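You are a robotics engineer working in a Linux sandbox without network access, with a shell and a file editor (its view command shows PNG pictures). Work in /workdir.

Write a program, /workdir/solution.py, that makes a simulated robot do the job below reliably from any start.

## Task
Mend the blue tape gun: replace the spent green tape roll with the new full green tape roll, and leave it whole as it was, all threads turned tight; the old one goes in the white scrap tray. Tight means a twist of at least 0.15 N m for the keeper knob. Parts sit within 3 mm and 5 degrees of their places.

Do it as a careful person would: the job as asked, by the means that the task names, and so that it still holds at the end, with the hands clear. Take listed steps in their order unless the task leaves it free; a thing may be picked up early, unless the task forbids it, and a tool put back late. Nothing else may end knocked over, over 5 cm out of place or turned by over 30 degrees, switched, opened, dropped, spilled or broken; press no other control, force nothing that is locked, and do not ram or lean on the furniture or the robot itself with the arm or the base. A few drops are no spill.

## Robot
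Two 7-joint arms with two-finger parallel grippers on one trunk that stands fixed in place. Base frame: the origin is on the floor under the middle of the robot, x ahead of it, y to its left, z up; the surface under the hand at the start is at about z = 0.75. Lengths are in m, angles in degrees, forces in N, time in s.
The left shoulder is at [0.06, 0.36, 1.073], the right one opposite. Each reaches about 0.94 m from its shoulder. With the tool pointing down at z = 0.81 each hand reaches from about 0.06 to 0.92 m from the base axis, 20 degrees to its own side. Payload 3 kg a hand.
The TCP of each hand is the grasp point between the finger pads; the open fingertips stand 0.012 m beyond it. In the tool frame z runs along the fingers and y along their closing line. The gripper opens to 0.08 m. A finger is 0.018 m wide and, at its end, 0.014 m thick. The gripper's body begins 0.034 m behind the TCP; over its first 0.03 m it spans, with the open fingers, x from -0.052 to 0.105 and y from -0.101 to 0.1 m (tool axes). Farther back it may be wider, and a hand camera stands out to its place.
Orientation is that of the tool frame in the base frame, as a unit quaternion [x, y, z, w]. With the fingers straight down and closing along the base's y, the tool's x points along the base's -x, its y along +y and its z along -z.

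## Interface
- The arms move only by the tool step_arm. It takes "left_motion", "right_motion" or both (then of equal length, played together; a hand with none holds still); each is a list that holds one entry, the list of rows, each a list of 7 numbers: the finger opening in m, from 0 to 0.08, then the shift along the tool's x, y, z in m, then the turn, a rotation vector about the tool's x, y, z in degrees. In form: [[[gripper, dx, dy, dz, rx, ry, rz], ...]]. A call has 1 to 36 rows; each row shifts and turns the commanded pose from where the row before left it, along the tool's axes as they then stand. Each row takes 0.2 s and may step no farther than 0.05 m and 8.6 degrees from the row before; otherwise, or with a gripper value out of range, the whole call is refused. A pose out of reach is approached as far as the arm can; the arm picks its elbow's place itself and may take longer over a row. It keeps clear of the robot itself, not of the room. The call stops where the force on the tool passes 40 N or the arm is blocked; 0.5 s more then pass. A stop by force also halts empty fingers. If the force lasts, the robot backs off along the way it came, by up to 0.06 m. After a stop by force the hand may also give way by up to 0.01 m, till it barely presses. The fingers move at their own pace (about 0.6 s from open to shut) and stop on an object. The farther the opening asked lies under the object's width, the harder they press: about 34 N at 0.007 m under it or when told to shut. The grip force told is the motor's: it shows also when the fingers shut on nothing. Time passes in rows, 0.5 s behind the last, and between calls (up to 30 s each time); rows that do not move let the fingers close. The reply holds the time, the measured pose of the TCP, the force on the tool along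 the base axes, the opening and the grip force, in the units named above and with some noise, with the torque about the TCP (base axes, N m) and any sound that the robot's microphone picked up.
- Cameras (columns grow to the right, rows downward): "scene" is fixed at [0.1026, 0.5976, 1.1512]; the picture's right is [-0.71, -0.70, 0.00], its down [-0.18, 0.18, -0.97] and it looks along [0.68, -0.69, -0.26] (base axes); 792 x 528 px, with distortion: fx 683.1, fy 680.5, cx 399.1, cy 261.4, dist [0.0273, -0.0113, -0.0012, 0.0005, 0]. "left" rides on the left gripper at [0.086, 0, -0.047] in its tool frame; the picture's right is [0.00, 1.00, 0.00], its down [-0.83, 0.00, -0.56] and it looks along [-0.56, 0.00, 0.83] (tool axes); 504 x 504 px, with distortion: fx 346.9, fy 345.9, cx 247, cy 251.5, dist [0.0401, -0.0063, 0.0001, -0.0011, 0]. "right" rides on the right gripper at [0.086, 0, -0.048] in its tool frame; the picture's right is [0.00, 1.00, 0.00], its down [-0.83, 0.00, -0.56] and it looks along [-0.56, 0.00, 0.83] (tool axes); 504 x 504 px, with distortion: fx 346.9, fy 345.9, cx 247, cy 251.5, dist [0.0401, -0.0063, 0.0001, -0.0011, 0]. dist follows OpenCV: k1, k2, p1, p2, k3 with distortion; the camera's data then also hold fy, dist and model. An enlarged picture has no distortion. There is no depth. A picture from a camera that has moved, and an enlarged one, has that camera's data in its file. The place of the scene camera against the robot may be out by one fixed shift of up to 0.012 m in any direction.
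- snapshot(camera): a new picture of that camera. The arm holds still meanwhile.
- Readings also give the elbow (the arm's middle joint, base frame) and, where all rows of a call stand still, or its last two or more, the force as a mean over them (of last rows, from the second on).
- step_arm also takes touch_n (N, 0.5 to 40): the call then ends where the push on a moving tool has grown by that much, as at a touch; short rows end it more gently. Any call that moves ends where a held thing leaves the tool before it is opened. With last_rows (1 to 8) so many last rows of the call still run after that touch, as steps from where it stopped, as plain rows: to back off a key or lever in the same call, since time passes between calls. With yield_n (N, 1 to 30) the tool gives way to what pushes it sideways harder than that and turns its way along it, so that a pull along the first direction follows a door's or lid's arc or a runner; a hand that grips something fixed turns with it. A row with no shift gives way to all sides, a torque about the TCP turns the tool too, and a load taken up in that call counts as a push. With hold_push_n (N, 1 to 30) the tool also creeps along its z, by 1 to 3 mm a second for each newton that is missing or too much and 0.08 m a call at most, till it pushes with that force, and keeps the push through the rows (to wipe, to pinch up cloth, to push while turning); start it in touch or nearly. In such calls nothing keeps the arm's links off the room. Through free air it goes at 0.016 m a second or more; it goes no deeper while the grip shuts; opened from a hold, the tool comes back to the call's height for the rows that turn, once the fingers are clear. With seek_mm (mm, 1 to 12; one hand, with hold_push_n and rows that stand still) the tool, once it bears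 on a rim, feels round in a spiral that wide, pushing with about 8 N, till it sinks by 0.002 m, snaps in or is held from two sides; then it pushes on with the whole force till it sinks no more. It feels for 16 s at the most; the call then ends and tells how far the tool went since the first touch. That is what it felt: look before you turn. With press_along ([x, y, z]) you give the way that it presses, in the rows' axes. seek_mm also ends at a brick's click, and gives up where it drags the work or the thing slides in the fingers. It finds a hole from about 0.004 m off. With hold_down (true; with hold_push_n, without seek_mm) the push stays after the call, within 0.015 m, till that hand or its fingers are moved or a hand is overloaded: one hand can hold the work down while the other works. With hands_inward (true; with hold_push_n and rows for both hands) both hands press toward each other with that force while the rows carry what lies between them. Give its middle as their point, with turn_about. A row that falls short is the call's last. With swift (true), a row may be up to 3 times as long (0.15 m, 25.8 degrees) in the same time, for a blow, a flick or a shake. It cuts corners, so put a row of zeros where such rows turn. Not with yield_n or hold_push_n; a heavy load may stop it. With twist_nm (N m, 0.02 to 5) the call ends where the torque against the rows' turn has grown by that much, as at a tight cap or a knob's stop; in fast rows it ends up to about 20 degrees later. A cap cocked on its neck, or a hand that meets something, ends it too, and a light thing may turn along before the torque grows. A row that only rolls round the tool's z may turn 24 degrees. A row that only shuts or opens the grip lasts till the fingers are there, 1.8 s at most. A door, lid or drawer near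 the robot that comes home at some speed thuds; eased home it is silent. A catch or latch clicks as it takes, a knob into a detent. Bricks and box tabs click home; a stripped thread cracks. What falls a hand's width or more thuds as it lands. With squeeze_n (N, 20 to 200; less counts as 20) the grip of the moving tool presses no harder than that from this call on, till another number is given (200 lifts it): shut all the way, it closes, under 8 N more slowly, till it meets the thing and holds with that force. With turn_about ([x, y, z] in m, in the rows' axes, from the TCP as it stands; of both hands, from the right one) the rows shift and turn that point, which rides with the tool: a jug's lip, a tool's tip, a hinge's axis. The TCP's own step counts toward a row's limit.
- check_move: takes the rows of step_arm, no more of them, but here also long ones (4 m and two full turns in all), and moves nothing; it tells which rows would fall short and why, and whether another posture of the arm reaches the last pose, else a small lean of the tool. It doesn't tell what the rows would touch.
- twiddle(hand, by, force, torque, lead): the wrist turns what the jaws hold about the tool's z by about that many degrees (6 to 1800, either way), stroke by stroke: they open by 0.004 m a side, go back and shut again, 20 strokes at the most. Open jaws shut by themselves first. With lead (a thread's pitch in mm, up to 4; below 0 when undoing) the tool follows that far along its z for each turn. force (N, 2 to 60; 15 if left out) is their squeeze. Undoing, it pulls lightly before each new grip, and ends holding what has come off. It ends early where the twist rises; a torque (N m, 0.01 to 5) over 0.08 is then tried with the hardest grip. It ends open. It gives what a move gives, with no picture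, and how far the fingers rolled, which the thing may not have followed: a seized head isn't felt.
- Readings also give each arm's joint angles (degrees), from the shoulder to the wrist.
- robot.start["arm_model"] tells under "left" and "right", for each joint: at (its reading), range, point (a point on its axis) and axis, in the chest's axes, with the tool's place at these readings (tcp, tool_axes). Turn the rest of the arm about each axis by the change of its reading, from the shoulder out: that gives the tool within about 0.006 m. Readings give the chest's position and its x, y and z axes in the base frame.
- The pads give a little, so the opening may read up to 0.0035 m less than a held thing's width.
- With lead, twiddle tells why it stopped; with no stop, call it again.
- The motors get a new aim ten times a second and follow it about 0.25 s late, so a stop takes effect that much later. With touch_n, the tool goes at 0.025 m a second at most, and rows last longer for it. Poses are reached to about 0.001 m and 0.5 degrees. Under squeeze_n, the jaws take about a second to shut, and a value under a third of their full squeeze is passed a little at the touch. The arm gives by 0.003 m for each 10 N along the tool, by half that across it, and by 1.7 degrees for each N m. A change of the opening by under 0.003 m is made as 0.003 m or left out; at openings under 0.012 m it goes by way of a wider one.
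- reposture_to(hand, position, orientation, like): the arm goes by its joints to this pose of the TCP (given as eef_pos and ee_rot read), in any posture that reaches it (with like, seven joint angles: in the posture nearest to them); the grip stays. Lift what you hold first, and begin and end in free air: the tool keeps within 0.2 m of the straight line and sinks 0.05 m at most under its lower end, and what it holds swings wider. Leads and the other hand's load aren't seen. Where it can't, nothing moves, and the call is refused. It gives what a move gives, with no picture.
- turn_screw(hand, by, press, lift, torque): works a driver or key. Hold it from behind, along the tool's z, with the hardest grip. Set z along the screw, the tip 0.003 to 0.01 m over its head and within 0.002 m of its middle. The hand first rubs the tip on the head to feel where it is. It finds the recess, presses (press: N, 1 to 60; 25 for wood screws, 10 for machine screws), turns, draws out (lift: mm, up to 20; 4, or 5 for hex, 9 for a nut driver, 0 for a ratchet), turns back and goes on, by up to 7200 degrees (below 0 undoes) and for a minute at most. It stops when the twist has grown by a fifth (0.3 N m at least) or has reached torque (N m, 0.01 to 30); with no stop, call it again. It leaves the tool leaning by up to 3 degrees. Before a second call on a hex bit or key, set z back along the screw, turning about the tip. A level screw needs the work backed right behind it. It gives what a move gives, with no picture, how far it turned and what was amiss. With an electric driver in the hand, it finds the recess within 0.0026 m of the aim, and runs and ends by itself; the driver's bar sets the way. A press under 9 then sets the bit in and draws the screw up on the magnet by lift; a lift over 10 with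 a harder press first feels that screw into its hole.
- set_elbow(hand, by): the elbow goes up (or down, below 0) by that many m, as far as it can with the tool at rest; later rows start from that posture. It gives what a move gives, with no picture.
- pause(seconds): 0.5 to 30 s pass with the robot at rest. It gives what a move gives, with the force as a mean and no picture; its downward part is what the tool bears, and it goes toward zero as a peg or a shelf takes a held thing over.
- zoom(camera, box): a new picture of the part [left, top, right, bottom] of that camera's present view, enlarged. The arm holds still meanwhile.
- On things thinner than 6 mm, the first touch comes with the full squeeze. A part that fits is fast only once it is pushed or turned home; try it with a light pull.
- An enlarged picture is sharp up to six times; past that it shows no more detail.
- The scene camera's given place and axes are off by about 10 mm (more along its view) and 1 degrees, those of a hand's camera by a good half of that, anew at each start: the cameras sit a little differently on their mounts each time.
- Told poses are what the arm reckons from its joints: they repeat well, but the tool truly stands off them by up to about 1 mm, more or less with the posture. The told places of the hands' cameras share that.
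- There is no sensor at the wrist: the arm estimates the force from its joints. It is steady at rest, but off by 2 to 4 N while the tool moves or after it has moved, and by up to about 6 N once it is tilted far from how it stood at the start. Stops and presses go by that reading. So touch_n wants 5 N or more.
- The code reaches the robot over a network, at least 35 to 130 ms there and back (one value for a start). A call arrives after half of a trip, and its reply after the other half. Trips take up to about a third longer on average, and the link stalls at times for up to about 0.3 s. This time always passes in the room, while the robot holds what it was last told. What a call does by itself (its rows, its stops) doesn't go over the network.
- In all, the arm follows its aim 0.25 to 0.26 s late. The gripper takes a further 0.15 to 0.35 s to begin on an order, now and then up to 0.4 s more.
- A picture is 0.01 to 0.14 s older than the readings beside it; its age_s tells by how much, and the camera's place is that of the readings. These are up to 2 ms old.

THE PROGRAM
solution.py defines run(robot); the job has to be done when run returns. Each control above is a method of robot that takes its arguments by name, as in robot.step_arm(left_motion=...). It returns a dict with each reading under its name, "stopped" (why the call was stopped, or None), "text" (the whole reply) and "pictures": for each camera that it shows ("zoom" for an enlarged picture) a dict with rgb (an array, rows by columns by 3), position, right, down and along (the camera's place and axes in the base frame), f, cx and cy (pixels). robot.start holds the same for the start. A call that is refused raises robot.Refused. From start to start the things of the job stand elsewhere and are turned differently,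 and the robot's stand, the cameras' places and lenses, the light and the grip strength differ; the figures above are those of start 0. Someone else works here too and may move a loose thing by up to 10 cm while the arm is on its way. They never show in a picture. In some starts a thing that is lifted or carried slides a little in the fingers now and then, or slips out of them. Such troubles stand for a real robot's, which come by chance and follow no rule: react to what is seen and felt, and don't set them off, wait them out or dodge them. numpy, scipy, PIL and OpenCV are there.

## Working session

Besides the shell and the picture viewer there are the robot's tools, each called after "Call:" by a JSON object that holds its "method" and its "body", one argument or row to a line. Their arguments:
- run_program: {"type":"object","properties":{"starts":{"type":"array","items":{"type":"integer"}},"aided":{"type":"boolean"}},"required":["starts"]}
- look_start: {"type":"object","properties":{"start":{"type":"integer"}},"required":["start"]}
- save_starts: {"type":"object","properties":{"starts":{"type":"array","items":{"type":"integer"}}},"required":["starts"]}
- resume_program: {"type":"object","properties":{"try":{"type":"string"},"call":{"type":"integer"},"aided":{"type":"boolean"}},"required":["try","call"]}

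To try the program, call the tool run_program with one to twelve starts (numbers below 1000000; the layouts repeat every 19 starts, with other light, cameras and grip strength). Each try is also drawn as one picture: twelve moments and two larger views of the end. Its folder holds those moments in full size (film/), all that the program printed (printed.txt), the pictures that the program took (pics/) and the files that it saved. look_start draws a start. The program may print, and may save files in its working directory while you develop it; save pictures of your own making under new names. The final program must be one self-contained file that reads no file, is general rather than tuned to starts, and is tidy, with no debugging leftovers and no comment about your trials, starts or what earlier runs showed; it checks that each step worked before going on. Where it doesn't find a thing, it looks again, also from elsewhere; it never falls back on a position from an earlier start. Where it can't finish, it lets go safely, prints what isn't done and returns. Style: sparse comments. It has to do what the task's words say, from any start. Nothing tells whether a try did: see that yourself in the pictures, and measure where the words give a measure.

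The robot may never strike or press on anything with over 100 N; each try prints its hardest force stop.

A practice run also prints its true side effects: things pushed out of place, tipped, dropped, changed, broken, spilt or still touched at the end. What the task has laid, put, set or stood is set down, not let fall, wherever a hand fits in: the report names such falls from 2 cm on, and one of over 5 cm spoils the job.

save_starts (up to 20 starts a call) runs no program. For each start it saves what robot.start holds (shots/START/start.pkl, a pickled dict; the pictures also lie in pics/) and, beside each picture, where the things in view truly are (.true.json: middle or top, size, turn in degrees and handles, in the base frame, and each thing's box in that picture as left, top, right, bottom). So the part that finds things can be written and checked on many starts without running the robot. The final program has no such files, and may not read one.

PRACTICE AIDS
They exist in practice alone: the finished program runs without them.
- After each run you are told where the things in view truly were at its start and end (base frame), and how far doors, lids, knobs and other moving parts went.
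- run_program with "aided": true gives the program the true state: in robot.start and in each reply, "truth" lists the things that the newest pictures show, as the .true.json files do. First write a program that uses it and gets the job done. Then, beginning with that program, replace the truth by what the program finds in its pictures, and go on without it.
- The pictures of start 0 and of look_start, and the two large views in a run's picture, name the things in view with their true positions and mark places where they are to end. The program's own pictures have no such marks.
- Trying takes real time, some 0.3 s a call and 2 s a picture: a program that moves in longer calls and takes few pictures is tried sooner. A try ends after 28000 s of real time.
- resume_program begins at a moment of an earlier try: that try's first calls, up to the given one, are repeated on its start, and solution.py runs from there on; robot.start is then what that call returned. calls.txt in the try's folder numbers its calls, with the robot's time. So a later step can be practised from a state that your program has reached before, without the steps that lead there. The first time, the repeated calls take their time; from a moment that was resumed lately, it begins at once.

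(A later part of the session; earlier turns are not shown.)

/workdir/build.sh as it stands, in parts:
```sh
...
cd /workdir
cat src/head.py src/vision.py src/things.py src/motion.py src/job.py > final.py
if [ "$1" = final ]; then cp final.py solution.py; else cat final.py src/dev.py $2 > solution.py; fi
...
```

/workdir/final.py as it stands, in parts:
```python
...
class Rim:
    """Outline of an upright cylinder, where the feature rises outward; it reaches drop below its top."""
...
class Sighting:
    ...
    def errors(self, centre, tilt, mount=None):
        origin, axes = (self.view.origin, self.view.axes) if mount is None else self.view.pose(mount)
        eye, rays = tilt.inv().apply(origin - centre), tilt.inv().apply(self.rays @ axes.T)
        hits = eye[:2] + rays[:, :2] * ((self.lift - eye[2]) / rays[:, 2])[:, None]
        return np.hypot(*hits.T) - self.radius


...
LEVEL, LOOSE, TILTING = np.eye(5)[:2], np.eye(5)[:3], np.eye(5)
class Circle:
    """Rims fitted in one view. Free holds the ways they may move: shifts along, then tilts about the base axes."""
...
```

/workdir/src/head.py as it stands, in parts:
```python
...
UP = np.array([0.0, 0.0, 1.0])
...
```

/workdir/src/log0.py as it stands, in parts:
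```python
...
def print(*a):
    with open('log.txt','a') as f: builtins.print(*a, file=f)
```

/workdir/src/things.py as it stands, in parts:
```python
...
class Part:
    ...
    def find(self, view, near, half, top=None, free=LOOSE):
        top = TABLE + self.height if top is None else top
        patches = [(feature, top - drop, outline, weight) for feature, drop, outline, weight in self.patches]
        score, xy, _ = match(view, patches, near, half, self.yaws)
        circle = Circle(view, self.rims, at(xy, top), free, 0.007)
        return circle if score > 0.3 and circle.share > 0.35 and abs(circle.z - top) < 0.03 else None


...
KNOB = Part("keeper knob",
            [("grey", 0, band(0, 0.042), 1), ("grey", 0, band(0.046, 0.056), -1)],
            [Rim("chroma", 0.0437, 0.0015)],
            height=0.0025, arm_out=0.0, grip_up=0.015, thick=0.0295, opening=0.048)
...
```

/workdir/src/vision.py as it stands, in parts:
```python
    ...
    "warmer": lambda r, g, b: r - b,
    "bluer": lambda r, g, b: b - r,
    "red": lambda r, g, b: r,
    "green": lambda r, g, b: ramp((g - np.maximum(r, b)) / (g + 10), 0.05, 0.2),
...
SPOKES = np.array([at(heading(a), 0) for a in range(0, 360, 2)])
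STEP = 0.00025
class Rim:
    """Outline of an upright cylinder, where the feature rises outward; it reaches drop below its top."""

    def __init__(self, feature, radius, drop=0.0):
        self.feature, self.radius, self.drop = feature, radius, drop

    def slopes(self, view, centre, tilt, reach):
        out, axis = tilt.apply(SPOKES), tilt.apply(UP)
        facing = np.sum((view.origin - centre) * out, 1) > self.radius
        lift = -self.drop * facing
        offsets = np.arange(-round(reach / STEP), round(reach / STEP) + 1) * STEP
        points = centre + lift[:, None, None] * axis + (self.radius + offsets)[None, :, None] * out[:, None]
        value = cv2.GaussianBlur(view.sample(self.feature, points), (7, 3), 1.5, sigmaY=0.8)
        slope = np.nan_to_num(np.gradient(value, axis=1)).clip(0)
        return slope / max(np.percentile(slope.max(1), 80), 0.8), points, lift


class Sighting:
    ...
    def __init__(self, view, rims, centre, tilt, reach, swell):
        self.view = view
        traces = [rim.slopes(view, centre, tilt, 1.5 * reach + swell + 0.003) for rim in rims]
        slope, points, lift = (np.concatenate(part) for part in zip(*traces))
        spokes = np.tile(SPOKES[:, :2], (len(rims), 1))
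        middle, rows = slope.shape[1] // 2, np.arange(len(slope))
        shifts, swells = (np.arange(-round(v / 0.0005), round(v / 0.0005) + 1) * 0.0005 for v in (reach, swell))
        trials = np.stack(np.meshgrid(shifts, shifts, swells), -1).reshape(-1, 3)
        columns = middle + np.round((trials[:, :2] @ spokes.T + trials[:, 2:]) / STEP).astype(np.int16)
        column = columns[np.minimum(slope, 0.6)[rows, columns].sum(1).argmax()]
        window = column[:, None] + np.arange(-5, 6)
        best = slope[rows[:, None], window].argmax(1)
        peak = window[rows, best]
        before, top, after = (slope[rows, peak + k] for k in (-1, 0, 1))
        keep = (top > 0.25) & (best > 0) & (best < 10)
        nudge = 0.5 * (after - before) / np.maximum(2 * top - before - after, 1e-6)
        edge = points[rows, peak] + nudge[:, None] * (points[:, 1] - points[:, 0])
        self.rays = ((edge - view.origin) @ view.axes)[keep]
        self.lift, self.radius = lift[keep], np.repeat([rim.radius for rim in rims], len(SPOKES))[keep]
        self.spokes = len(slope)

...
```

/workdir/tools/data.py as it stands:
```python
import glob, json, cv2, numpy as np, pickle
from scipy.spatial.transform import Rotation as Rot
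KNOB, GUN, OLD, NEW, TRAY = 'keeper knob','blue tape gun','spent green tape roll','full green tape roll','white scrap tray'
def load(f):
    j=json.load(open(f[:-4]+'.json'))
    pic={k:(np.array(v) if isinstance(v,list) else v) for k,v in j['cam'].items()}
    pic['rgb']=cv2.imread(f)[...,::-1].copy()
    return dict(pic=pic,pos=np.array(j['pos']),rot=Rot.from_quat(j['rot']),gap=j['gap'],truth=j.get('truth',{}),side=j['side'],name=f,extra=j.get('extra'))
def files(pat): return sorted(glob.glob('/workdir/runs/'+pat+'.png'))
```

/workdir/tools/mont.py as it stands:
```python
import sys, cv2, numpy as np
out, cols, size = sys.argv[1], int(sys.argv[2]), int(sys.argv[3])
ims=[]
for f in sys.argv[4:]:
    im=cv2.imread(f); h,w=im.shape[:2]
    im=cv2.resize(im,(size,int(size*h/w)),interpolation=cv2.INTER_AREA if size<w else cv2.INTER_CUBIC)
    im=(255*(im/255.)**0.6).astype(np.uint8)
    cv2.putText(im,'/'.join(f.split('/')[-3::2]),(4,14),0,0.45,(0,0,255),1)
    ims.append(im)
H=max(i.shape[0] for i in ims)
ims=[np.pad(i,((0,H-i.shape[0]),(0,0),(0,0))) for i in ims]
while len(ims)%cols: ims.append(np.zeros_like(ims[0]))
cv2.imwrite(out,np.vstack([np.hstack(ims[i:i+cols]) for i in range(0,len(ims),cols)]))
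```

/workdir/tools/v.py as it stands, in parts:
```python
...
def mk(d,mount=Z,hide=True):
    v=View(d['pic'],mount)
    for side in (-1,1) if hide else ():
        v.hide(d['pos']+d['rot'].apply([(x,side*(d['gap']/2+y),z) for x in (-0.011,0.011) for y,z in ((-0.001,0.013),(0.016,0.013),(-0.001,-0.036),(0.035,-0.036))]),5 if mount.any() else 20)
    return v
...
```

```bash
cd /workdir && ls runs | tail -12 && cut -c1-260 runs/009_start25/log.txt | grep -v match | tail -42; cat runs/009_start25/printed.txt
```

```text
008_start24
008_start25
008_start26
008_start28
008_start32
008_start35
008_start36
008_start37
009_start19
009_start20
009_start25
009_start28
 13 look right [survey] full [0.753, 0.175, 0.774]0 keeper [0.622, -0.246, 0.822]0 spent [0.622, -0.246, 0.787]0
         circle chroma [ 0.6163 -0.2479  0.8165] share 0.94 slant 0.0
 14 r step t=19.6 [ 0.6164 -0.2479  0.9684] F [-0.1 -1.9  0.7] Mz 0.02 gap 0.0799 0.0   [survey]
 15 look right [survey] full [0.753, 0.175, 0.774]0 keeper [0.622, -0.246, 0.822]0 spent [0.622, -0.246, 0.787]0
         circle chroma [ 0.6159 -0.2481  0.8159] share 0.96 slant 0.0
       calibrate (array([-0.0022, -0.0067, -0.0014, -0.001 , -0.011 ,  0.019 ]), array([ 0.6232, -0.2464]), 0.00018799784384096116)
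 16 r step t=24.9 [ 0.384  -0.2896  1.0502] F [ 1.6 -0.9  1.5] Mz 0.03 gap 0.0799 0.0   [remove_knob/find_room]
 17 look right [remove_knob/find_room] full [0.753, 0.175, 0.774]0 keeper [0.622, -0.246, 0.822]0 spent [0.622, -0.246, 0.787]0
       free [ 0.4139 -0.29  ] wish [ 0.4139 -0.29  ]
 18 r step t=27.2 [ 0.5828 -0.2153  1.0007] F [ 1.7 -1.1  2.3] Mz 0.1 gap 0.0799 0.0   [remove_knob/steady_gun/locate_gun/search]
 19 look right [remove_knob/steady_gun/locate_gun/search] full [0.753, 0.175, 0.774]0 keeper [0.622, -0.246, 0.822]0 spent [0.622, -0.246, 0.787]0
 20 r step t=29.6 [ 0.5772 -0.3024  0.9504] F [ 1.9 -1.1  0.3] Mz 0.02 gap 0.0799 0.1   [remove_knob/steady_gun]
 21 l step t=33.0 [ 0.6672 -0.0759  0.8841] F [ 1.3  0.7 -0.1] Mz -0.01 gap 0.0799 0.0   [remove_knob/steady_gun]
 22 l step t=34.1 [ 0.6678 -0.0756  0.837 ] F [ 1.3 -0.8  0.2] Mz 0.07 gap 0.0799 0.0   [remove_knob/steady_gun]
 23 l step t=36.6 [ 0.6677 -0.0754  0.788 ] F [ 0.2 -1.5  0.8] Mz -0.18 gap 0.0799 0.0 {'touch_n': 8}  [remove_knob/steady_gun]
 24 l step t=39.2 [ 0.6675 -0.0753  0.7881] F [-0.6 -0.5  2.5] Mz -0.32 gap 0.0402 18.8 {'squeeze_n': 20}  [remove_knob/steady_gun]
 25 l step t=40.3 [ 0.6675 -0.0752  0.7881] F [ 0.1 -1.3  1.1] Mz -0.2 gap 0.0433 0.1 {'squeeze_n': 200}  [remove_knob/steady_gun]
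 26 r step t=43.9 [ 0.6268 -0.252   0.8861] F [ 1.7 -2.2  1.5] Mz 0.05 gap 0.048 0.0   [remove_knob/unscrew/grip_knob/sight/sight_hub]
 27 r step t=44.7 [ 0.6262 -0.2516  0.8755] F [ 2.1 -1.6  0.6] Mz 0.16 gap 0.048 0.1   [remove_knob/unscrew/grip_knob/sight/sight_hub]
 28 look right [remove_knob/unscrew/grip_knob/sight/sight_hub] full [0.753, 0.175, 0.774]0 keeper [0.622, -0.246, 0.822]0 spent [0.622, -0.246, 0.787]0
         circle chroma [ 0.6233 -0.246   0.8141] share 0.82 slant 0.0
 29 r step t=45.5 [ 0.6234 -0.246   0.8757] F [ 0.9 -2.1  1.2] Mz 0.12 gap 0.048 0.1   [remove_knob/unscrew/grip_knob/sight/sight_hub]
 30 look right [remove_knob/unscrew/grip_knob/sight/sight_hub] full [0.753, 0.175, 0.774]0 keeper [0.622, -0.246, 0.822]0 spent [0.622, -0.246, 0.787]0
         circle chroma [ 0.623  -0.2457  0.814 ] share 0.79 slant 0.0
 31 r step t=47.0 [ 0.6231 -0.2453  0.8546] F [ 4.4 -1.9  3. ] Mz 0.24 gap 0.048 0.1   [remove_knob/unscrew/grip_knob]
 32 r step t=47.8 [ 0.623  -0.2455  0.8544] F [ 4.9 -1.3  2.3] Mz 0.23 gap 0.048 0.0 {'touch_n': 6} ['right hand out of reach, approached as far as the arm can: row 1 (row 1: the arm would meet the other arm; short by 0.006 m and 0.0 degrees)'] [remove_knob/un
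 33 r step t=48.6 [ 0.6223 -0.2465  0.8746] F [ 3.8 -0.8  0.8] Mz 0.22 gap 0.048 0.0   [remove_knob/unscrew/grip_knob/sight/sight_hub]
 34 look right [remove_knob/unscrew/grip_knob/sight/sight_hub] full [0.753, 0.175, 0.774]0 keeper [0.622, -0.246, 0.822]0 spent [0.622, -0.246, 0.787]0
         circle chroma [ 0.6233 -0.2463  0.8139] share 0.78 slant 0.0
 35 r step t=49.8 [ 0.6227 -0.2462  0.8545] F [3.1 0.  1.8] Mz -0.05 gap 0.048 0.1   [remove_knob/unscrew/grip_knob]
 36 r step t=50.5 [ 0.6226 -0.2462  0.853 ] F [3.5 0.4 1.8] Mz -0.07 gap 0.048 0.0 {'touch_n': 6} ['right hand out of reach, approached as far as the arm can: row 1 (row 1: the arm would meet the other arm; short by 0.005 m and 0.0 degrees)'] [remove_knob/unsc
 37 r step t=51.4 [ 0.6235 -0.2465  0.8753] F [ 1.  -0.7  2.1] Mz 0.05 gap 0.048 0.0   [remove_knob/unscrew/grip_knob/sight/sight_hub]
 38 look right [remove_knob/unscrew/grip_knob/sight/sight_hub] full [0.753, 0.175, 0.774]0 keeper [0.622, -0.246, 0.822]0 spent [0.622, -0.246, 0.787]0
         circle chroma [ 0.6231 -0.2452  0.8142] share 0.79 slant 0.0
 39 r step t=52.8 [ 0.6233 -0.2457  0.8542] F [0.7 0.4 2.2] Mz 0.15 gap 0.048 0.1   [remove_knob/unscrew/grip_knob]
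 40 r step t=53.6 [ 0.6232 -0.2456  0.8531] F [1.  0.5 1.9] Mz 0.18 gap 0.048 0.0 {'touch_n': 6} ['right hand out of reach, approached as far as the arm can: row 1 (row 1: the arm would meet the other arm; short by 0.005 m and 0.0 degrees)'] [remove_knob/unscr
 41 r step t=54.4 [ 0.6238 -0.2453  0.8849] F [1.4 0.  2. ] Mz 0.12 gap 0.048 0.1   [withdraw]
 42 r step t=57.7 [ 0.4197 -0.4597  1.0494] F [ 0.8 -1.6 -0.2] Mz 0.03 gap 0.048 0.0   [withdraw]
 43 l step t=59.3 [ 0.6677 -0.0759  0.7885] F [ 1.9  1.9 -2.3] Mz 0.0 gap 0.0799 0.0   [withdraw/release_gun]
 44 l step t=61.0 [ 0.6671 -0.0763  0.8845] F [ 0.9 -0.7 -1.7] Mz -0.15 gap 0.0799 0.0   [withdraw/release_gun]
 45 l step t=64.4 [0.4789 0.3805 1.0488] F [ 0.4 -2.1  0. ] Mz 0.13 gap 0.0799 0.1   [withdraw/release_gun]
 46 l step t=65.2 [0.4792 0.3802 1.049 ] F [ 0.8 -2.8 -0.1] Mz 0.12 gap 0.0799 0.0   [withdraw]
Stopped: the keeper knob doesn't come off. Not done: take the keeper knob off; put the spent roll in the scrap tray; put the full roll on the hub; screw the keeper knob on tight.
```

```bash
cd /workdir && cut -c1-230 runs/009_start20/log.txt | grep -v match | grep -E "twid|lower|touch|sits|calib|seek|circle" | cut -c1-230 | tail -70
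```

```text
         circle chroma [ 0.7591 -0.1512  0.8166] share 0.82 slant 0.0
         circle chroma [ 0.7588 -0.1506  0.8168] share 0.73 slant 0.0
         circle chroma [ 0.7625 -0.1528  0.817 ] share 0.83 slant 0.0
         circle chroma [ 0.765  -0.1494  0.8169] share 0.99 slant 0.0
         circle chroma [ 0.765  -0.1486  0.8167] share 0.93 slant 0.0
       calibrate (array([0.0003, 0.001 , 0.0041, 0.0006, 0.0047, 0.005 ]), array([ 0.7618, -0.1494]), 9.177980927716975e-05)
 23 l step t=36.7 [0.7885 0.0283 0.789 ] F [1.1 0.4 1.9] Mz 0.18 gap 0.08 0.1 {'touch_n': 8}  [remove_knob/steady_gun]
         circle chroma [ 0.762  -0.1495  0.8139] share 0.82 slant 0.0
 30 r step t=48.0 [ 0.7623 -0.1492  0.8298] F [ 1.7  1.  -0.5] Mz -0.26 gap 0.048 0.1 {'touch_n': 6}  [remove_knob/unscrew/grip_knob]
 31 r twid t=117.2 [ 0.7616 -0.1517  0.8326] F [ 1.4  0.9 -1. ] Mz -0.28 gap 0.0455 0.0 {'by': -1800, 'force': 20, 'lead': np.float64(-1.25)} ['fingers rolled: -850.0', 'strokes: 6'] [remove_knob/unscrew]
         circle chroma [ 0.7612 -0.152   0.817 ] share 0.83 slant 0.0
 35 r step t=124.3 [ 0.7619 -0.1524  0.8321] F [ 0.6 -0.9 -1.8] Mz -0.17 gap 0.0485 0.1 {'touch_n': 6}  [remove_knob/unscrew/grip_knob]
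 36 r twid t=193.8 [ 0.7594 -0.1535  0.8349] F [ 0.5 -0.4 -0.7] Mz -0.21 gap 0.0452 0.0 {'by': -1800, 'force': 20, 'lead': np.float64(-1.25)} ['fingers rolled: -850.0', 'strokes: 6'] [remove_knob/unscrew]
         circle chroma [ 0.759  -0.1533  0.8201] share 0.81 slant 0.0
 40 r step t=200.8 [ 0.7591 -0.1534  0.8358] F [ 0.8 -0.5 -0.7] Mz 0.01 gap 0.0483 0.0 {'touch_n': 6}  [remove_knob/unscrew/grip_knob]
 41 r twid t=238.1 [ 0.7591 -0.1539  0.842 ] F [ 1.9 -1.2 -1.5] Mz -0.23 gap 0.0288 17.5 {'by': -1800, 'force': 20, 'lead': np.float64(-1.25)} ['fingers rolled: -490.0', 'strokes: 4', 'stopped: it has come off its thread and is st
 46 r step t=249.7 [ 0.5573 -0.2111  0.7684] F [ 1.1 -0.5  0.6] Mz -0.08 gap 0.0285 34.2 {'touch_n': 5} ["stopped in row 6 (right hand): the force on the tool changed by as much as was asked; the commanded pose now lies on the row
         circle red [ 0.7579 -0.1535  0.8117] share 0.81 slant 0.0
         circle red [ 0.7573 -0.1538  0.8116] share 0.79 slant 0.0
         circle red [ 0.7577 -0.1536  0.811 ] share 0.54 slant 0.0
 60 r step t=268.5 [ 0.7188 -0.1576  0.8052] F [ 1.8 -0.2 -0.6] Mz -0.17 gap 0.0195 0.0 {'touch_n': 6}  [scrap_spent_roll/pick]
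 65 look right [scrap_spent_roll/sits_square] full [0.898, 0.238, 0.774]0 keeper [0.557, -0.211, 0.76]0 spent [0.708, -0.293, 0.867]1
         circle red [ 0.7082 -0.293   0.8906] share 0.33 slant 0.2
         circle red [ 0.7081 -0.2944  0.89  ] share 0.28 slant 3.2
         circle red [ 0.7079 -0.2912  0.8914] share 0.23 slant 5.8
       sits_square True [ 0.0002 -0.0384 -0.0053]
 68 r step t=279.8 [ 0.6822 -0.3262  0.7957] F [ 1.2 -0.5  0.5] Mz -0.18 gap 0.004 34.8 {'touch_n': 5} ["stopped in row 6 (right hand): the force on the tool changed by as much as was asked; the commanded pose now lies on the row'
         circle red [ 0.7193 -0.3221  0.804 ] share 0.46 slant 0.0
         circle greener [0.8902 0.2338 0.798 ] share 0.32 slant 0.0
         circle greener [0.8911 0.2334 0.798 ] share 0.48 slant 0.0
         circle greener [0.8937 0.2443 0.7932] share 0.98 slant 0.0
         circle greener [0.8939 0.244  0.7933] share 0.76 slant 0.0
 89 l step t=313.4 [0.8501 0.2509 0.7905] F [0.6 1.3 1.9] Mz 0.04 gap 0.054 0.1 {'touch_n': 6}  [mount_full_roll/pick]
 94 l step t=325.8 [ 0.4944 -0.0597  0.791 ] F [1.3 1.9 2.1] Mz 0.07 gap 0.013 35.0 {'touch_n': 5} ["stopped in row 6 (left hand): the force on the tool changed by as much as was asked; the commanded pose now lies on the row's lin
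         circle warmer [ 0.7574 -0.1535  0.763 ] share 0.63 slant 0.0
         circle greener [ 0.5367 -0.0678  0.7978] share 0.88 slant 0.0
         circle greener [ 0.5364 -0.0679  0.7977] share 0.52 slant 0.0
107 r step t=345.0 [ 0.4981 -0.0907  0.7928] F [ 1.  -0.1 -0.5] Mz -0.08 gap 0.054 0.1 {'touch_n': 6}  [mount_full_roll/pick]
111 look right [mount_full_roll/sits_square] full [0.756, -0.153, 0.867]0 keeper [0.557, -0.211, 0.76]0 spent [0.721, -0.321, 0.778]0
         circle greener [ 0.756  -0.1536  0.8916] share 0.32 slant 0.3
         circle greener [ 0.756  -0.1536  0.8916] share 0.33 slant 0.3
         circle greener [ 0.756  -0.1536  0.8916] share 0.32 slant 0.2
       sits_square True [ 0.0006 -0.0428 -0.0058]
114 r step t=357.8 [ 0.7145 -0.1567  0.8059] F [-0.9 -1.4  5.8] Mz -0.22 gap 0.0118 35.2 {'touch_n': 15}  [mount_full_roll]
         circle greener [ 0.7571 -0.1526  0.8117] share 0.93 slant 0.4
126 l step t=378.9 [0.7867 0.0244 0.789 ] F [1.1 1.  1.4] Mz 0.12 gap 0.08 0.0 {'touch_n': 8}  [refit_knob/steady_gun]
         circle greener [ 0.7575 -0.1532  0.8114] share 0.96 slant 0.0
         circle chroma [ 0.5566 -0.2124  0.7539] share 0.88 slant 0.0
         circle chroma [ 0.5565 -0.2112  0.7527] share 0.97 slant 0.0
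139 r step t=396.3 [ 0.5554 -0.2102  0.7683] F [ 2.  -0.9  0.3] Mz -0.02 gap 0.0478 0.0 {'touch_n': 6}  [refit_knob/pick]
143 look right [refit_knob/set_on_stud/sits_square] full [0.758, -0.152, 0.787]0 keeper [0.659, -0.182, 0.877]0 spent [0.721, -0.321, 0.778]0
         circle chroma [ 0.6587 -0.1825  0.8695] share 0.58 slant 0.8
         circle chroma [ 0.6586 -0.1819  0.8707] share 0.51 slant 4.9
         circle chroma [ 0.6587 -0.1825  0.8695] share 0.58 slant 0.8
       sits_square True [0.0011 0.0008 0.0159]
146 r step t=407.3 [ 0.7581 -0.1505  0.8428] F [ 0.4 -0.8 -0.6] Mz -0.16 gap 0.0285 35.6 {'touch_n': 6} ["stopped in row 3 (right hand): the force on the tool changed by as much as was asked; the commanded pose now lies on the row
147 r step t=412.0 [ 0.7569 -0.1546  0.8373] F [ 1.2  1.5 -0.9] Mz -0.13 gap 0.0285 35.0 {'hold_push_n': 8, 'seek_mm': 5} ['the right tool went since the first touch: [-0.0008, -0.0039, -0.0054]', 'stopped in row 5 (right hand): i
148 r twid t=477.5 [ 0.7557 -0.1564  0.8338] F [ 1.  -0.6 -1. ] Mz -0.13 gap 0.0447 0.1 {'by': 1800, 'force': 20, 'lead': np.float64(1.25), 'torque': 0.3} ['fingers rolled: 1090.0', 'strokes: 7'] [refit_knob/tighten]
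         circle chroma [ 0.7548 -0.1648  0.8235] share 0.59 slant 0.0
         circle chroma [ 0.7544 -0.1662  0.8235] share 0.56 slant 0.0
154 r step t=486.8 [ 0.7546 -0.1662  0.8385] F [ 0.4 -2.2  0.1] Mz -0.29 gap 0.0478 0.0 {'touch_n': 6}  [refit_knob/tighten/grip_knob]
155 r twid t=503.1 [ 0.7558 -0.1605  0.839 ] F [-0.8 -0.5 -1.4] Mz -0.16 gap 0.0348 1.0 {'by': 1800, 'force': 20, 'lead': np.float64(1.25), 'torque': 0.3} ['fingers rolled: 200.0', 'strokes: 2', 'stopped: the grip shut on nothing'
         circle chroma [ 0.7538 -0.1719  0.8233] share 0.62 slant 0.0
159 r step t=507.5 [ 0.7543 -0.1731  0.838 ] F [ 1.1 -0.9  0. ] Mz 0.0 gap 0.0483 0.0 {'touch_n': 6}  [refit_knob/tighten/grip_knob]
160 r twid t=583.8 [ 0.76   -0.1575  0.8371] F [-0.4 -1.5 -1.2] Mz -0.21 gap 0.0447 0.1 {'by': 1800, 'force': 20, 'lead': np.float64(1.25), 'torque': 0.3} ['fingers rolled: 938.0', 'strokes: 8', 'stopped: the twist at the wrist ro
         circle chroma [ 0.7586 -0.1579  0.8146] share 0.89 slant 0.0
         circle chroma [ 0.7582 -0.1576  0.8144] share 0.93 slant 0.0
```

```bash
cd /workdir && grep -v match runs/009_start20/log.txt | awk '$1>=144 || /circle/' | tail -42 | cut -c1-330; ls runs/009_start20 | grep png | tail -9; cat runs/009_start20/calls.txt | sed -n 145,165p | cut -c1-200
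```

```text
         circle chroma [ 0.5566 -0.2124  0.7539] share 0.88 slant 0.0
         circle chroma [ 0.5565 -0.2112  0.7527] share 0.97 slant 0.0
         circle chroma [ 0.6587 -0.1825  0.8695] share 0.58 slant 0.8
         circle chroma [ 0.6586 -0.1819  0.8707] share 0.51 slant 4.9
         circle chroma [ 0.6587 -0.1825  0.8695] share 0.58 slant 0.8
       sits_square True [0.0011 0.0008 0.0159]
144 r step t=404.8 [ 0.7577 -0.1518  0.8854] F [ 0.   0.6 -1.6] Mz -0.11 gap 0.0285 34.9   [refit_knob/set_on_stud/carry]
145 r step t=405.8 [ 0.7574 -0.1508  0.8538] F [ 1.5 -1.7 -1.3] Mz -0.11 gap 0.0285 35.0   [refit_knob/set_on_stud]
146 r step t=407.3 [ 0.7581 -0.1505  0.8428] F [ 0.4 -0.8 -0.6] Mz -0.16 gap 0.0285 35.6 {'touch_n': 6} ["stopped in row 3 (right hand): the force on the tool changed by as much as was asked; the commanded pose now lies on the row's line, as far along as t"] [refit_knob/set_on_stud]
147 r step t=412.0 [ 0.7569 -0.1546  0.8373] F [ 1.2  1.5 -0.9] Mz -0.13 gap 0.0285 35.0 {'hold_push_n': 8, 'seek_mm': 5} ['the right tool went since the first touch: [-0.0008, -0.0039, -0.0054]', 'stopped in row 5 (right hand): it sank and bears again, or is held from two sides; the commanded pose is now the measured one'] [ref
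148 r twid t=477.5 [ 0.7557 -0.1564  0.8338] F [ 1.  -0.6 -1. ] Mz -0.13 gap 0.0447 0.1 {'by': 1800, 'force': 20, 'lead': np.float64(1.25), 'torque': 0.3} ['fingers rolled: 1090.0', 'strokes: 7'] [refit_knob/tighten]
149 r step t=483.3 [ 0.7579 -0.1531  0.8748] F [ 0.9 -1.8 -2. ] Mz -0.28 gap 0.0478 0.0   [refit_knob/tighten/grip_knob/sight/sight_hub]
150 look right [refit_knob/tighten/grip_knob/sight/sight_hub] full [0.755, -0.155, 0.787]0 keeper [0.755, -0.156, 0.826]0 spent [0.721, -0.321, 0.778]0
         circle chroma [ 0.7548 -0.1648  0.8235] share 0.59 slant 0.0
151 r step t=484.3 [ 0.7547 -0.1644  0.8747] F [ 2.4 -1.6 -1.5] Mz -0.22 gap 0.0478 0.1   [refit_knob/tighten/grip_knob/sight/sight_hub]
152 look right [refit_knob/tighten/grip_knob/sight/sight_hub] full [0.755, -0.155, 0.787]0 keeper [0.755, -0.156, 0.826]0 spent [0.721, -0.321, 0.778]0
         circle chroma [ 0.7544 -0.1662  0.8235] share 0.56 slant 0.0
153 r step t=485.2 [ 0.7545 -0.1657  0.8642] F [ 0.7 -1.4 -0.2] Mz -0.19 gap 0.0478 0.1   [refit_knob/tighten/grip_knob]
154 r step t=486.8 [ 0.7546 -0.1662  0.8385] F [ 0.4 -2.2  0.1] Mz -0.29 gap 0.0478 0.0 {'touch_n': 6}  [refit_knob/tighten/grip_knob]
155 r twid t=503.1 [ 0.7558 -0.1605  0.839 ] F [-0.8 -0.5 -1.4] Mz -0.16 gap 0.0348 1.0 {'by': 1800, 'force': 20, 'lead': np.float64(1.25), 'torque': 0.3} ['fingers rolled: 200.0', 'strokes: 2', 'stopped: the grip shut on nothing'] [refit_knob/tighten]
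156 r step t=504.9 [ 0.7547 -0.1676  0.8751] F [ 1.5 -0.6 -2.2] Mz -0.15 gap 0.0483 0.0   [refit_knob/tighten/grip_knob/sight/sight_hub]
157 look right [refit_knob/tighten/grip_knob/sight/sight_hub] full [0.754, -0.161, 0.788]0 keeper [0.755, -0.162, 0.825]0 spent [0.721, -0.321, 0.778]0
         circle chroma [ 0.7538 -0.1719  0.8233] share 0.62 slant 0.0
158 r step t=505.9 [ 0.754  -0.1727  0.8634] F [ 0.9 -1.1 -1.4] Mz -0.11 gap 0.0483 0.0   [refit_knob/tighten/grip_knob]
159 r step t=507.5 [ 0.7543 -0.1731  0.838 ] F [ 1.1 -0.9  0. ] Mz 0.0 gap 0.0483 0.0 {'touch_n': 6}  [refit_knob/tighten/grip_knob]
160 r twid t=583.8 [ 0.76   -0.1575  0.8371] F [-0.4 -1.5 -1.2] Mz -0.21 gap 0.0447 0.1 {'by': 1800, 'force': 20, 'lead': np.float64(1.25), 'torque': 0.3} ['fingers rolled: 938.0', 'strokes: 8', 'stopped: the twist at the wrist rose to the torque asked for'] [refit_knob/tighten]
161 r step t=584.8 [ 0.7594 -0.1573  0.8845] F [ 0.2 -0.5 -2.8] Mz -0.24 gap 0.0447 0.1   [refit_knob/tighten/sight/sight_hub]
162 r step t=587.2 [ 0.7536 -0.1715  0.8846] F [ 0.  -1.1 -0.9] Mz -0.09 gap 0.0478 0.0   [refit_knob/tighten/sight/sight_hub]
163 r step t=588.0 [ 0.7538 -0.1718  0.8748] F [ 0.8 -2.  -0.6] Mz -0.15 gap 0.0478 0.0   [refit_knob/tighten/sight/sight_hub]
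164 look right [refit_knob/tighten/sight/sight_hub] full [0.758, -0.156, 0.787]0 keeper [0.759, -0.156, 0.822]0 spent [0.721, -0.321, 0.778]0
         circle chroma [ 0.7586 -0.1579  0.8146] share 0.89 slant 0.0
165 r step t=589.0 [ 0.7534 -0.172   0.8848] F [ 1.9 -1.2 -1.1] Mz -0.22 gap 0.0478 0.1   [refit_knob/tighten/sight/sight_hub]
166 r step t=589.8 [ 0.7587 -0.1584  0.8846] F [ 0.9 -1.4 -0.1] Mz -0.02 gap 0.0478 0.1   [refit_knob/tighten/sight/sight_hub]
167 r step t=590.6 [ 0.759  -0.1579  0.875 ] F [ 1.2 -1.7 -0.3] Mz -0.3 gap 0.0478 0.0   [refit_knob/tighten/sight/sight_hub]
168 look right [refit_knob/tighten/sight/sight_hub] full [0.758, -0.156, 0.787]0 keeper [0.759, -0.156, 0.822]0 spent [0.721, -0.321, 0.778]0
         circle chroma [ 0.7582 -0.1576  0.8144] share 0.93 slant 0.0
169 r step t=591.6 [ 0.7588 -0.158   0.8846] F [ 0.6 -1.1 -2.3] Mz -0.03 gap 0.0478 0.0   [withdraw]
170 r step t=595.2 [ 0.4191 -0.4596  1.0503] F [ 1.3  0.  -1.8] Mz -0.11 gap 0.0478 0.0   [withdraw]
171 l step t=597.6 [0.7864 0.0243 0.789 ] F [0.8 0.7 0.8] Mz -0.05 gap 0.0798 0.1   [withdraw/release_gun]
172 l step t=599.4 [0.7863 0.0242 0.8848] F [-0.5  0.   1.1] Mz -0.04 gap 0.0798 0.0   [withdraw/release_gun]
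173 l step t=603.0 [0.4791 0.3809 1.0517] F [ 0.1 -0.7  0.5] Mz -0.05 gap 0.0798 0.2   [withdraw/release_gun]
174 l step t=603.8 [0.4795 0.3808 1.0515] F [ 0.2 -0.6  0.5] Mz -0.05 gap 0.0798 0.0   [withdraw]
d135_right.png
d137_right.png
d143_right.png
d150_right.png
d152_right.png
d157_right.png
d164_right.png
d168_right.png
film.png
145 405.8 s step_arm
146 407.3 s step_arm
147 412.0 s step_arm
148 477.5 s twiddle
149 483.3 s step_arm
150 483.4 s snapshot
151 484.3 s step_arm
152 484.4 s snapshot
153 485.2 s step_arm
154 486.8 s step_arm
155 503.1 s twiddle
156 504.9 s step_arm
157 505.0 s snapshot
158 505.9 s step_arm
159 507.5 s step_arm
160 583.8 s twiddle
161 584.8 s step_arm
162 587.2 s step_arm
163 588.0 s step_arm
164 588.1 s snapshot
165 589.0 s step_arm
```

```bash
cd /workdir && cat tools/v.py && python tools/mont.py view/m20.png 2 504 runs/009_start20/d150_right.png runs/009_start20/d157_right.png runs/009_start20/d164_right.png runs/009_start20/d143_right.png
```

```text
import sys; sys.path.insert(0,'/workdir/tools')
from data import load, files, glob, json, pickle
from data import KNOB as K_,GUN as G_,OLD as O_,NEW as N_,TRAY as T_
for _f in ('head','vision','things'):
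    try: exec(open(f'/workdir/src/{_f}.py').read())
    except FileNotFoundError: pass
Z=np.zeros(6)
def mk(d,mount=Z,hide=True):
    v=View(d['pic'],mount)
    for side in (-1,1) if hide else ():
        v.hide(d['pos']+d['rot'].apply([(x,side*(d['gap']/2+y),z) for x in (-0.011,0.011) for y,z in ((-0.001,0.013),(0.016,0.013),(-0.001,-0.036),(0.035,-0.036))]),5 if mount.any() else 20)
    return v
def base(d): 
    im=(255*(d['pic']['rgb'][...,::-1]/255.)**0.6).astype(np.uint8).copy()
    cv2.putText(im,d['name'].split('/runs/')[-1][:-4],(4,14),0,0.45,(0,0,255),1); return im
def draw(im,view,c):
    s=c.sighting
    if len(s.rays):
        e=abs(s.errors(c.centre,c.tilt))
        for p,k in zip(view.project(view.origin+s.rays@view.axes.T),e): cv2.circle(im,(int(p[0]*8),int(p[1]*8)),8,(0,255,255) if k<0.0006 else (0,0,255),-1,16,3)
    h=view.hidden>0; im[h]=(im[h]*0.7+[0,0,50]).astype(np.uint8)
    return im
def sheet(ims,cols,size=400,out='/workdir/view/a.png'):
    ims=[cv2.resize(i,(size,int(size*i.shape[0]/i.shape[1])),interpolation=cv2.INTER_AREA) for i in ims]
    while len(ims)%cols: ims.append(ims[0]*0)
    cv2.imwrite(out,np.vstack([np.hstack(ims[i:i+cols]) for i in range(0,len(ims),cols)]))
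np.set_printoptions(precision=2,suppress=True,linewidth=170)
_M={}
def mount_of(run,rim=None):
    if run in _M and rim is None: return _M[run]
    fs=sorted(glob.glob(run+'/d0??_knob.png'))[:4]; cs=[]
    for f in fs:
        d=load(f); v=mk(d); k=np.array(d['truth'][K_]['centre'])
        sc,xy,_=match(v,[('grey',0.814,band(0,0.042),1),('grey',0.814,band(0.046,0.056),-1)],k,0.03)
        cs.append(Circle(v,[rim or Rim('chroma',0.0437,0.0015)],at(xy,0.814)))
    m,xy,res=calibrate([c.sighting for c in cs],at(cs[0].centre,0.814))
    _M[run]=m,xy-k[:2],res
    return _M[run]
```

View /workdir/view/m20.png

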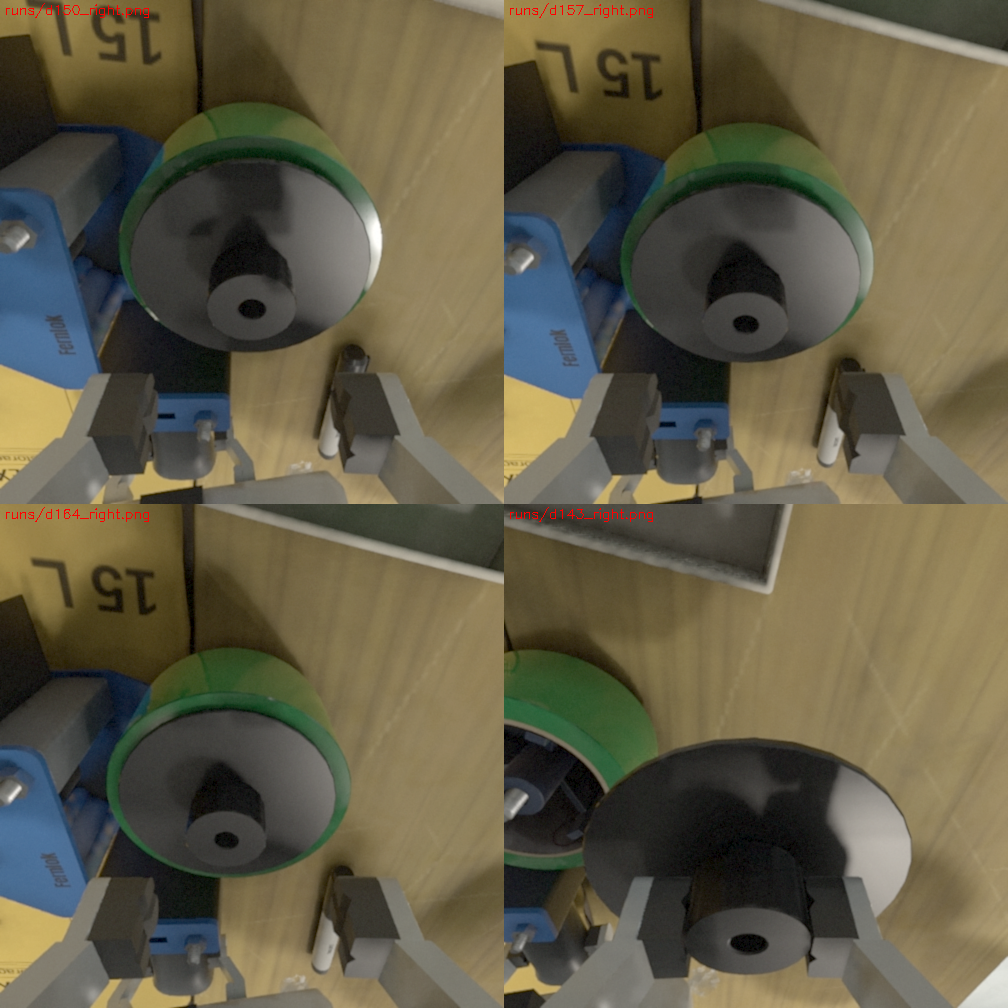

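```bash
cd /workdir && cat tools/data.py && python - <<'E'
import sys; sys.path.insert(0,'tools')
import re
s=open('src/vision.py').read()
s=s.replace('''    """Outline of an upright cylinder, where the feature rises outward; it reaches drop below its top."""

    def __init__(self, feature, radius, drop=0.0):
        self.feature, self.radius, self.drop = feature, radius, drop
''','''    """Outline of an upright cylinder, where the feature rises outward; it reaches drop below its top."""

    def __init__(self, feature, radius, drop=0.0, top=0.0):
        self.feature, self.radius, self.drop, self.top = feature, radius, drop, top
''').replace("lift = -self.drop * facing","lift = self.top - self.drop * facing")
s=s.replace('''        spokes = np.tile(SPOKES[:, :2], (len(rims), 1))
''','''        radii = np.repeat([rim.radius for rim in rims], len(SPOKES))
        effects = np.c_[np.tile(SPOKES[:, :2], (len(rims), 1)), radii / radii.max()]
''').replace("np.round((trials[:, :2] @ spokes.T + trials[:, 2:]) / STEP)","np.round(trials @ effects.T / STEP)")
s=s.replace("lift[keep], np.repeat([rim.radius for rim in rims], len(SPOKES))[keep]","lift[keep], radii[keep]")
s=s.replace('''    "bluer": lambda r, g, b: b - r,\n''','')
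open('src/vision.py','w').write(s)
E
python - <<'E'
exec(open('/workdir/tools/v.py').read())
fs=sorted(glob.glob('/workdir/runs/009_start*/d*_right.png'))
d=load(fs[0]); print(d.keys(), d['truth'][K_])
E
```

```text
import glob, json, cv2, numpy as np, pickle
from scipy.spatial.transform import Rotation as Rot
KNOB, GUN, OLD, NEW, TRAY = 'keeper knob','blue tape gun','spent green tape roll','full green tape roll','white scrap tray'
def load(f):
    j=json.load(open(f[:-4]+'.json'))
    pic={k:(np.array(v) if isinstance(v,list) else v) for k,v in j['cam'].items()}
    pic['rgb']=cv2.imread(f)[...,::-1].copy()
    return dict(pic=pic,pos=np.array(j['pos']),rot=Rot.from_quat(j['rot']),gap=j['gap'],truth=j.get('truth',{}),side=j['side'],name=f,extra=j.get('extra'))
def files(pat): return sorted(glob.glob('/workdir/runs/'+pat+'.png'))
dict_keys(['pic', 'pos', 'rot', 'gap', 'truth', 'side', 'name', 'extra']) {'name': 'keeper knob', 'centre': [0.702, -0.077, 0.822], 'size': [0.088, 0.088, 0.021], 'yaw': -91.0, 'tilt': 0, 'foot_top_z': [0.812, 0.833]}
```

```bash
cd /workdir && python - <<'E'
exec(open('/workdir/tools/v.py').read())
np.set_printoptions(precision=4)
for f in ['009_start20/d164_right','009_start20/d168_right','009_start25/d028_right','009_start25/d030_right']+[x[13:-4] for x in sorted(glob.glob('/workdir/runs/009_start19/d*_right.png'))[-2:]]:
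    d=load('/workdir/runs/'+f+'.png'); v=mk(d,np.array(d['extra']['mount']))
    c=KNOB.find(v,np.array(d['truth'][K_]['centre'][:2]),0.02,0.814)
    for r in (0.0035,0.004,0.0045):
        h=Circle(v,[Rim('red',r)],c.centre+0.019*UP,LEVEL,0.002)
        e=h.sighting.errors(h.centre,h.tilt)
        print(f,c.centre,r,(h.centre-c.centre)*1e3,'%.2f'%h.share,'%.2f'%(np.median(e)*1e3+r*1e3))
E
```

```text
009_start20/d164_right [ 0.7586 -0.1579  0.8146] 0.0035 [ 0.8004 -1.4423 19.    ] 0.48 3.87
009_start20/d164_right [ 0.7586 -0.1579  0.8146] 0.004 [-0.0881 -0.7163 19.    ] 0.82 4.43
009_start20/d164_right [ 0.7586 -0.1579  0.8146] 0.0045 [-0.0864 -0.7352 19.    ] 1.00 4.43
009_start20/d168_right [ 0.7582 -0.1576  0.8144] 0.0035 [ 1.1385 -1.2237 19.    ] 0.52 3.79
009_start20/d168_right [ 0.7582 -0.1576  0.8144] 0.004 [-0.0085 -0.6509 19.    ] 0.73 4.48
009_start20/d168_right [ 0.7582 -0.1576  0.8144] 0.0045 [ 0.0713 -0.6212 19.    ] 1.00 4.49
009_start25/d028_right [ 0.6233 -0.246   0.8141] 0.0035 [ 0.6836 -1.8444 19.    ] 0.44 3.67
009_start25/d028_right [ 0.6233 -0.246   0.8141] 0.004 [-0.1629 -0.698  19.    ] 0.54 4.58
009_start25/d028_right [ 0.6233 -0.246   0.8141] 0.0045 [-0.1393 -0.755  19.    ] 1.00 4.60
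009_start25/d030_right [ 0.623  -0.2457  0.814 ] 0.0035 [ 1.0476 -1.4617 19.    ] 0.44 3.66
009_start25/d030_right [ 0.623  -0.2457  0.814 ] 0.004 [-0.1276 -0.55   19.    ] 0.43 4.63
009_start25/d030_right [ 0.623  -0.2457  0.814 ] 0.0045 [-0.0892 -0.6376 19.    ] 1.00 4.62
/009_start19/d153_right [ 0.6928 -0.0861  0.8147] 0.0035 [ 0.6639 -1.462  19.    ] 0.49 3.78
/009_start19/d153_right [ 0.6928 -0.0861  0.8147] 0.004 [-0.3271 -0.819  19.    ] 0.76 4.44
/009_start19/d153_right [ 0.6928 -0.0861  0.8147] 0.0045 [-0.2829 -0.7676 19.    ] 1.00 4.48
/009_start19/d158_right [ 0.6916 -0.0865  0.8145] 0.0035 [ 0.8098 -1.3553 19.    ] 0.43 3.91
/009_start19/d158_right [ 0.6916 -0.0865  0.8145] 0.004 [-0.178  -0.9185 19.    ] 0.84 4.43
/009_start19/d158_right [ 0.6916 -0.0865  0.8145] 0.0045 [-0.1935 -0.8847 19.    ] 1.00 4.44
```

```bash
cd /workdir && sed -i 's/\[Rim("chroma", 0.0437, 0.0015)\],/[Rim("chroma", 0.0437, 0.0015), Rim("red", 0.0045, top=0.0184)],/' src/things.py && cat > tools/ev_knob.py <<'E'
exec(open('/workdir/tools/v.py').read())
np.set_printoptions(precision=1)
import copy
OLDK=copy.copy(KNOB); OLDK.rims=KNOB.rims[:1]
fs=sorted(glob.glob('/workdir/runs/'+sys.argv[1]+'/d*_right.png'))
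for f in fs:
    d=load(f)
    if not d['extra'] or not isinstance(d['extra'],dict) or 'where' not in d['extra']: continue
    w=d['extra']['where']
    if not any(k in w for k in ('grip_knob','tighten','survey','refit_knob/pick')) or 'locate' in w: continue
    m=np.array(d['extra']['mount']); v=mk(d,m)
    t=np.array(d['truth'][K_]['centre'])-[0,0,0.008]
    top=0.814+0.0038 if 'grip_knob' in w else (0.7525 if 'pick' in w else 0.814)
    out=[]
    for K in (OLDK,KNOB):
        c=K.find(v,t[:2],0.02,top)
        out.append('None' if c is None else f'{(c.centre-t)*1e3} {c.share:.2f}')
    print(f[14:-4],w[-28:],*out)
E
python tools/ev_knob.py '009_*'
```

```text
009_start19/d005_right survey [ 3.9 -3.1 -9. ] 0.88 [ 3.8 -3.  -9.3] 0.78
009_start19/d007_right survey [ 3.9 -2.9 -8.5] 0.74 [ 3.9 -2.8 -8.8] 0.87
009_start19/d010_right survey [ 2.8  2.6 -8.5] 0.83 [ 2.5  2.6 -8.7] 0.82
009_start19/d013_right survey [-3.4  2.3 -8.8] 0.92 [-3.5  2.2 -8.8] 0.97
009_start19/d015_right survey [-2.7  2.3 -9.1] 0.96 [-2.9  2.2 -9. ] 0.98
009_start19/d028_right ew/grip_knob/sight/sight_hub [ 0.2 -1.2 -0. ] 0.81 [-0.  -1.1 -0.2] 0.89
009_start19/d033_right ew/grip_knob/sight/sight_hub [-0.4 -1.4 -0.1] 0.78 [-0.6 -1.4 -0.3] 0.89
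009_start19/d038_right ew/grip_knob/sight/sight_hub [-0.1 -1.  -0. ] 0.78 [-0.3 -0.9 -0.1] 0.89
009_start19/d133_right refit_knob/pick [-0.1 -1.1  1.3] 0.89 [-0.2 -0.8  1. ] 0.93
009_start19/d135_right refit_knob/pick [-0.8 -0.5  0.7] 0.99 [-0.9 -0.5  0.7] 0.99
009_start19/d148_right en/grip_knob/sight/sight_hub [-0.1 -1.4 -0.2] 0.88 [-0.2 -1.3 -0.3] 0.94
009_start19/d153_right en/grip_knob/sight/sight_hub [-0.2 -1.1  0.7] 1.00 [-0.3 -1.2  0.6] 1.00
009_start19/d158_right knob/tighten/sight/sight_hub [-0.4 -1.5  0.5] 1.00 [-0.5 -1.6  0.4] 1.00
009_start20/d005_right survey [-2.9 -2.2  2.6] 0.82 [-3.  -2.1  2.4] 0.87
009_start20/d007_right survey [-3.2 -1.6  2.8] 0.73 [-3.1 -1.5  2.5] 0.86
009_start20/d010_right survey [ 0.5 -3.8  3. ] 0.83 [ 0.3 -3.8  3. ] 0.91
009_start20/d013_right survey [ 3.  -0.4  2.9] 0.99 [ 3.  -0.4  3. ] 0.99
009_start20/d015_right survey [3.  0.4 2.7] 0.93 [2.9 0.3 2.8] 0.97
009_start20/d028_right ew/grip_knob/sight/sight_hub [-0.  -0.5 -0.1] 0.82 [-0.1 -0.5 -0.1] 0.91
009_start20/d033_right ew/grip_knob/sight/sight_hub [ 0.2 -1.   0. ] 0.83 [ 0.1 -1.   0. ] 0.91
009_start20/d038_right ew/grip_knob/sight/sight_hub [-0.  -0.3  0.1] 0.81 [-0.  -0.3  0.2] 0.91
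009_start20/d135_right refit_knob/pick [-0.4 -1.4  1.9] 0.88 [-0.5 -0.8  1.3] 0.90
009_start20/d137_right refit_knob/pick [-0.5 -0.2  0.7] 0.97 [-0.5 -0.2  0.8] 0.98
009_start20/d150_right en/grip_knob/sight/sight_hub [-0.2 -8.8  5.5] 0.59 [-0.  -0.7  0.4] 0.78
009_start20/d152_right en/grip_knob/sight/sight_hub [ -0.7 -10.2   5.5] 0.59 [-0.2 -1.   0.4] 0.79
009_start20/d157_right en/grip_knob/sight/sight_hub [-1.2 -9.9  6.3] 0.62 [-0.3 -1.   0.5] 0.80
009_start20/d164_right knob/tighten/sight/sight_hub [-0.4 -1.9  0.6] 0.88 [-0.5 -1.9  0.6] 0.94
009_start20/d168_right knob/tighten/sight/sight_hub [-0.8 -1.6  0.4] 0.93 [-0.8 -1.6  0.4] 0.97
009_start25/d005_right survey [7.1 3.2 2.6] 0.83 [7.  3.3 2.4] 0.91
009_start25/d007_right survey [7.3 4.  2.6] 0.68 [7.4 4.1 2.3] 0.84
009_start25/d010_right survey [-0.8  5.6  2.2] 0.74 [-0.8  5.5  2.3] 0.87
009_start25/d013_right survey [-5.7 -1.9  2.5] 0.94 [-5.6 -1.9  2.5] 0.97
009_start25/d015_right survey [-6.1 -2.1  1.9] 0.97 [-6.1 -2.1  2. ] 0.98
009_start25/d028_right ew/grip_knob/sight/sight_hub [ 1.3 -0.   0.1] 0.82 [ 1.2 -0.   0.1] 0.91
009_start25/d030_right ew/grip_knob/sight/sight_hub [ 1.   0.3 -0. ] 0.79 [1.  0.2 0. ] 0.89
009_start25/d034_right ew/grip_knob/sight/sight_hub [ 1.3 -0.3 -0.1] 0.78 [ 1.2 -0.3 -0.1] 0.89
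009_start25/d038_right ew/grip_knob/sight/sight_hub [1.1 0.8 0.2] 0.79 [1.1 0.7 0.2] 0.90
009_start28/d005_right survey [-6.5  2.6  5.3] 0.85 [-6.5  2.8  5.1] 0.92
009_start28/d007_right survey [-6.5  2.9  5.4] 0.64 [-6.4  3.   4.9] 0.79
009_start28/d010_right survey [-4.4 -5.   5.4] 0.88 [-4.6 -5.1  5.4] 0.90
009_start28/d013_right survey [ 5.  -4.7  5.5] 0.93 [ 5.  -4.8  5.4] 0.96
009_start28/d015_right survey [ 4.9 -3.8  6. ] 0.89 [ 4.9 -4.   5.9] 0.96
009_start28/d028_right ew/grip_knob/sight/sight_hub [-0.4  0.2  0.2] 0.81 [-0.5  0.2  0.1] 0.90
009_start28/d033_right ew/grip_knob/sight/sight_hub [-0.4  0.1  0.4] 0.79 [-0.5  0.1  0.1] 0.89
009_start28/d038_right ew/grip_knob/sight/sight_hub [0.3 0.2 0.4] 0.78 [0.2 0.2 0.2] 0.89
```

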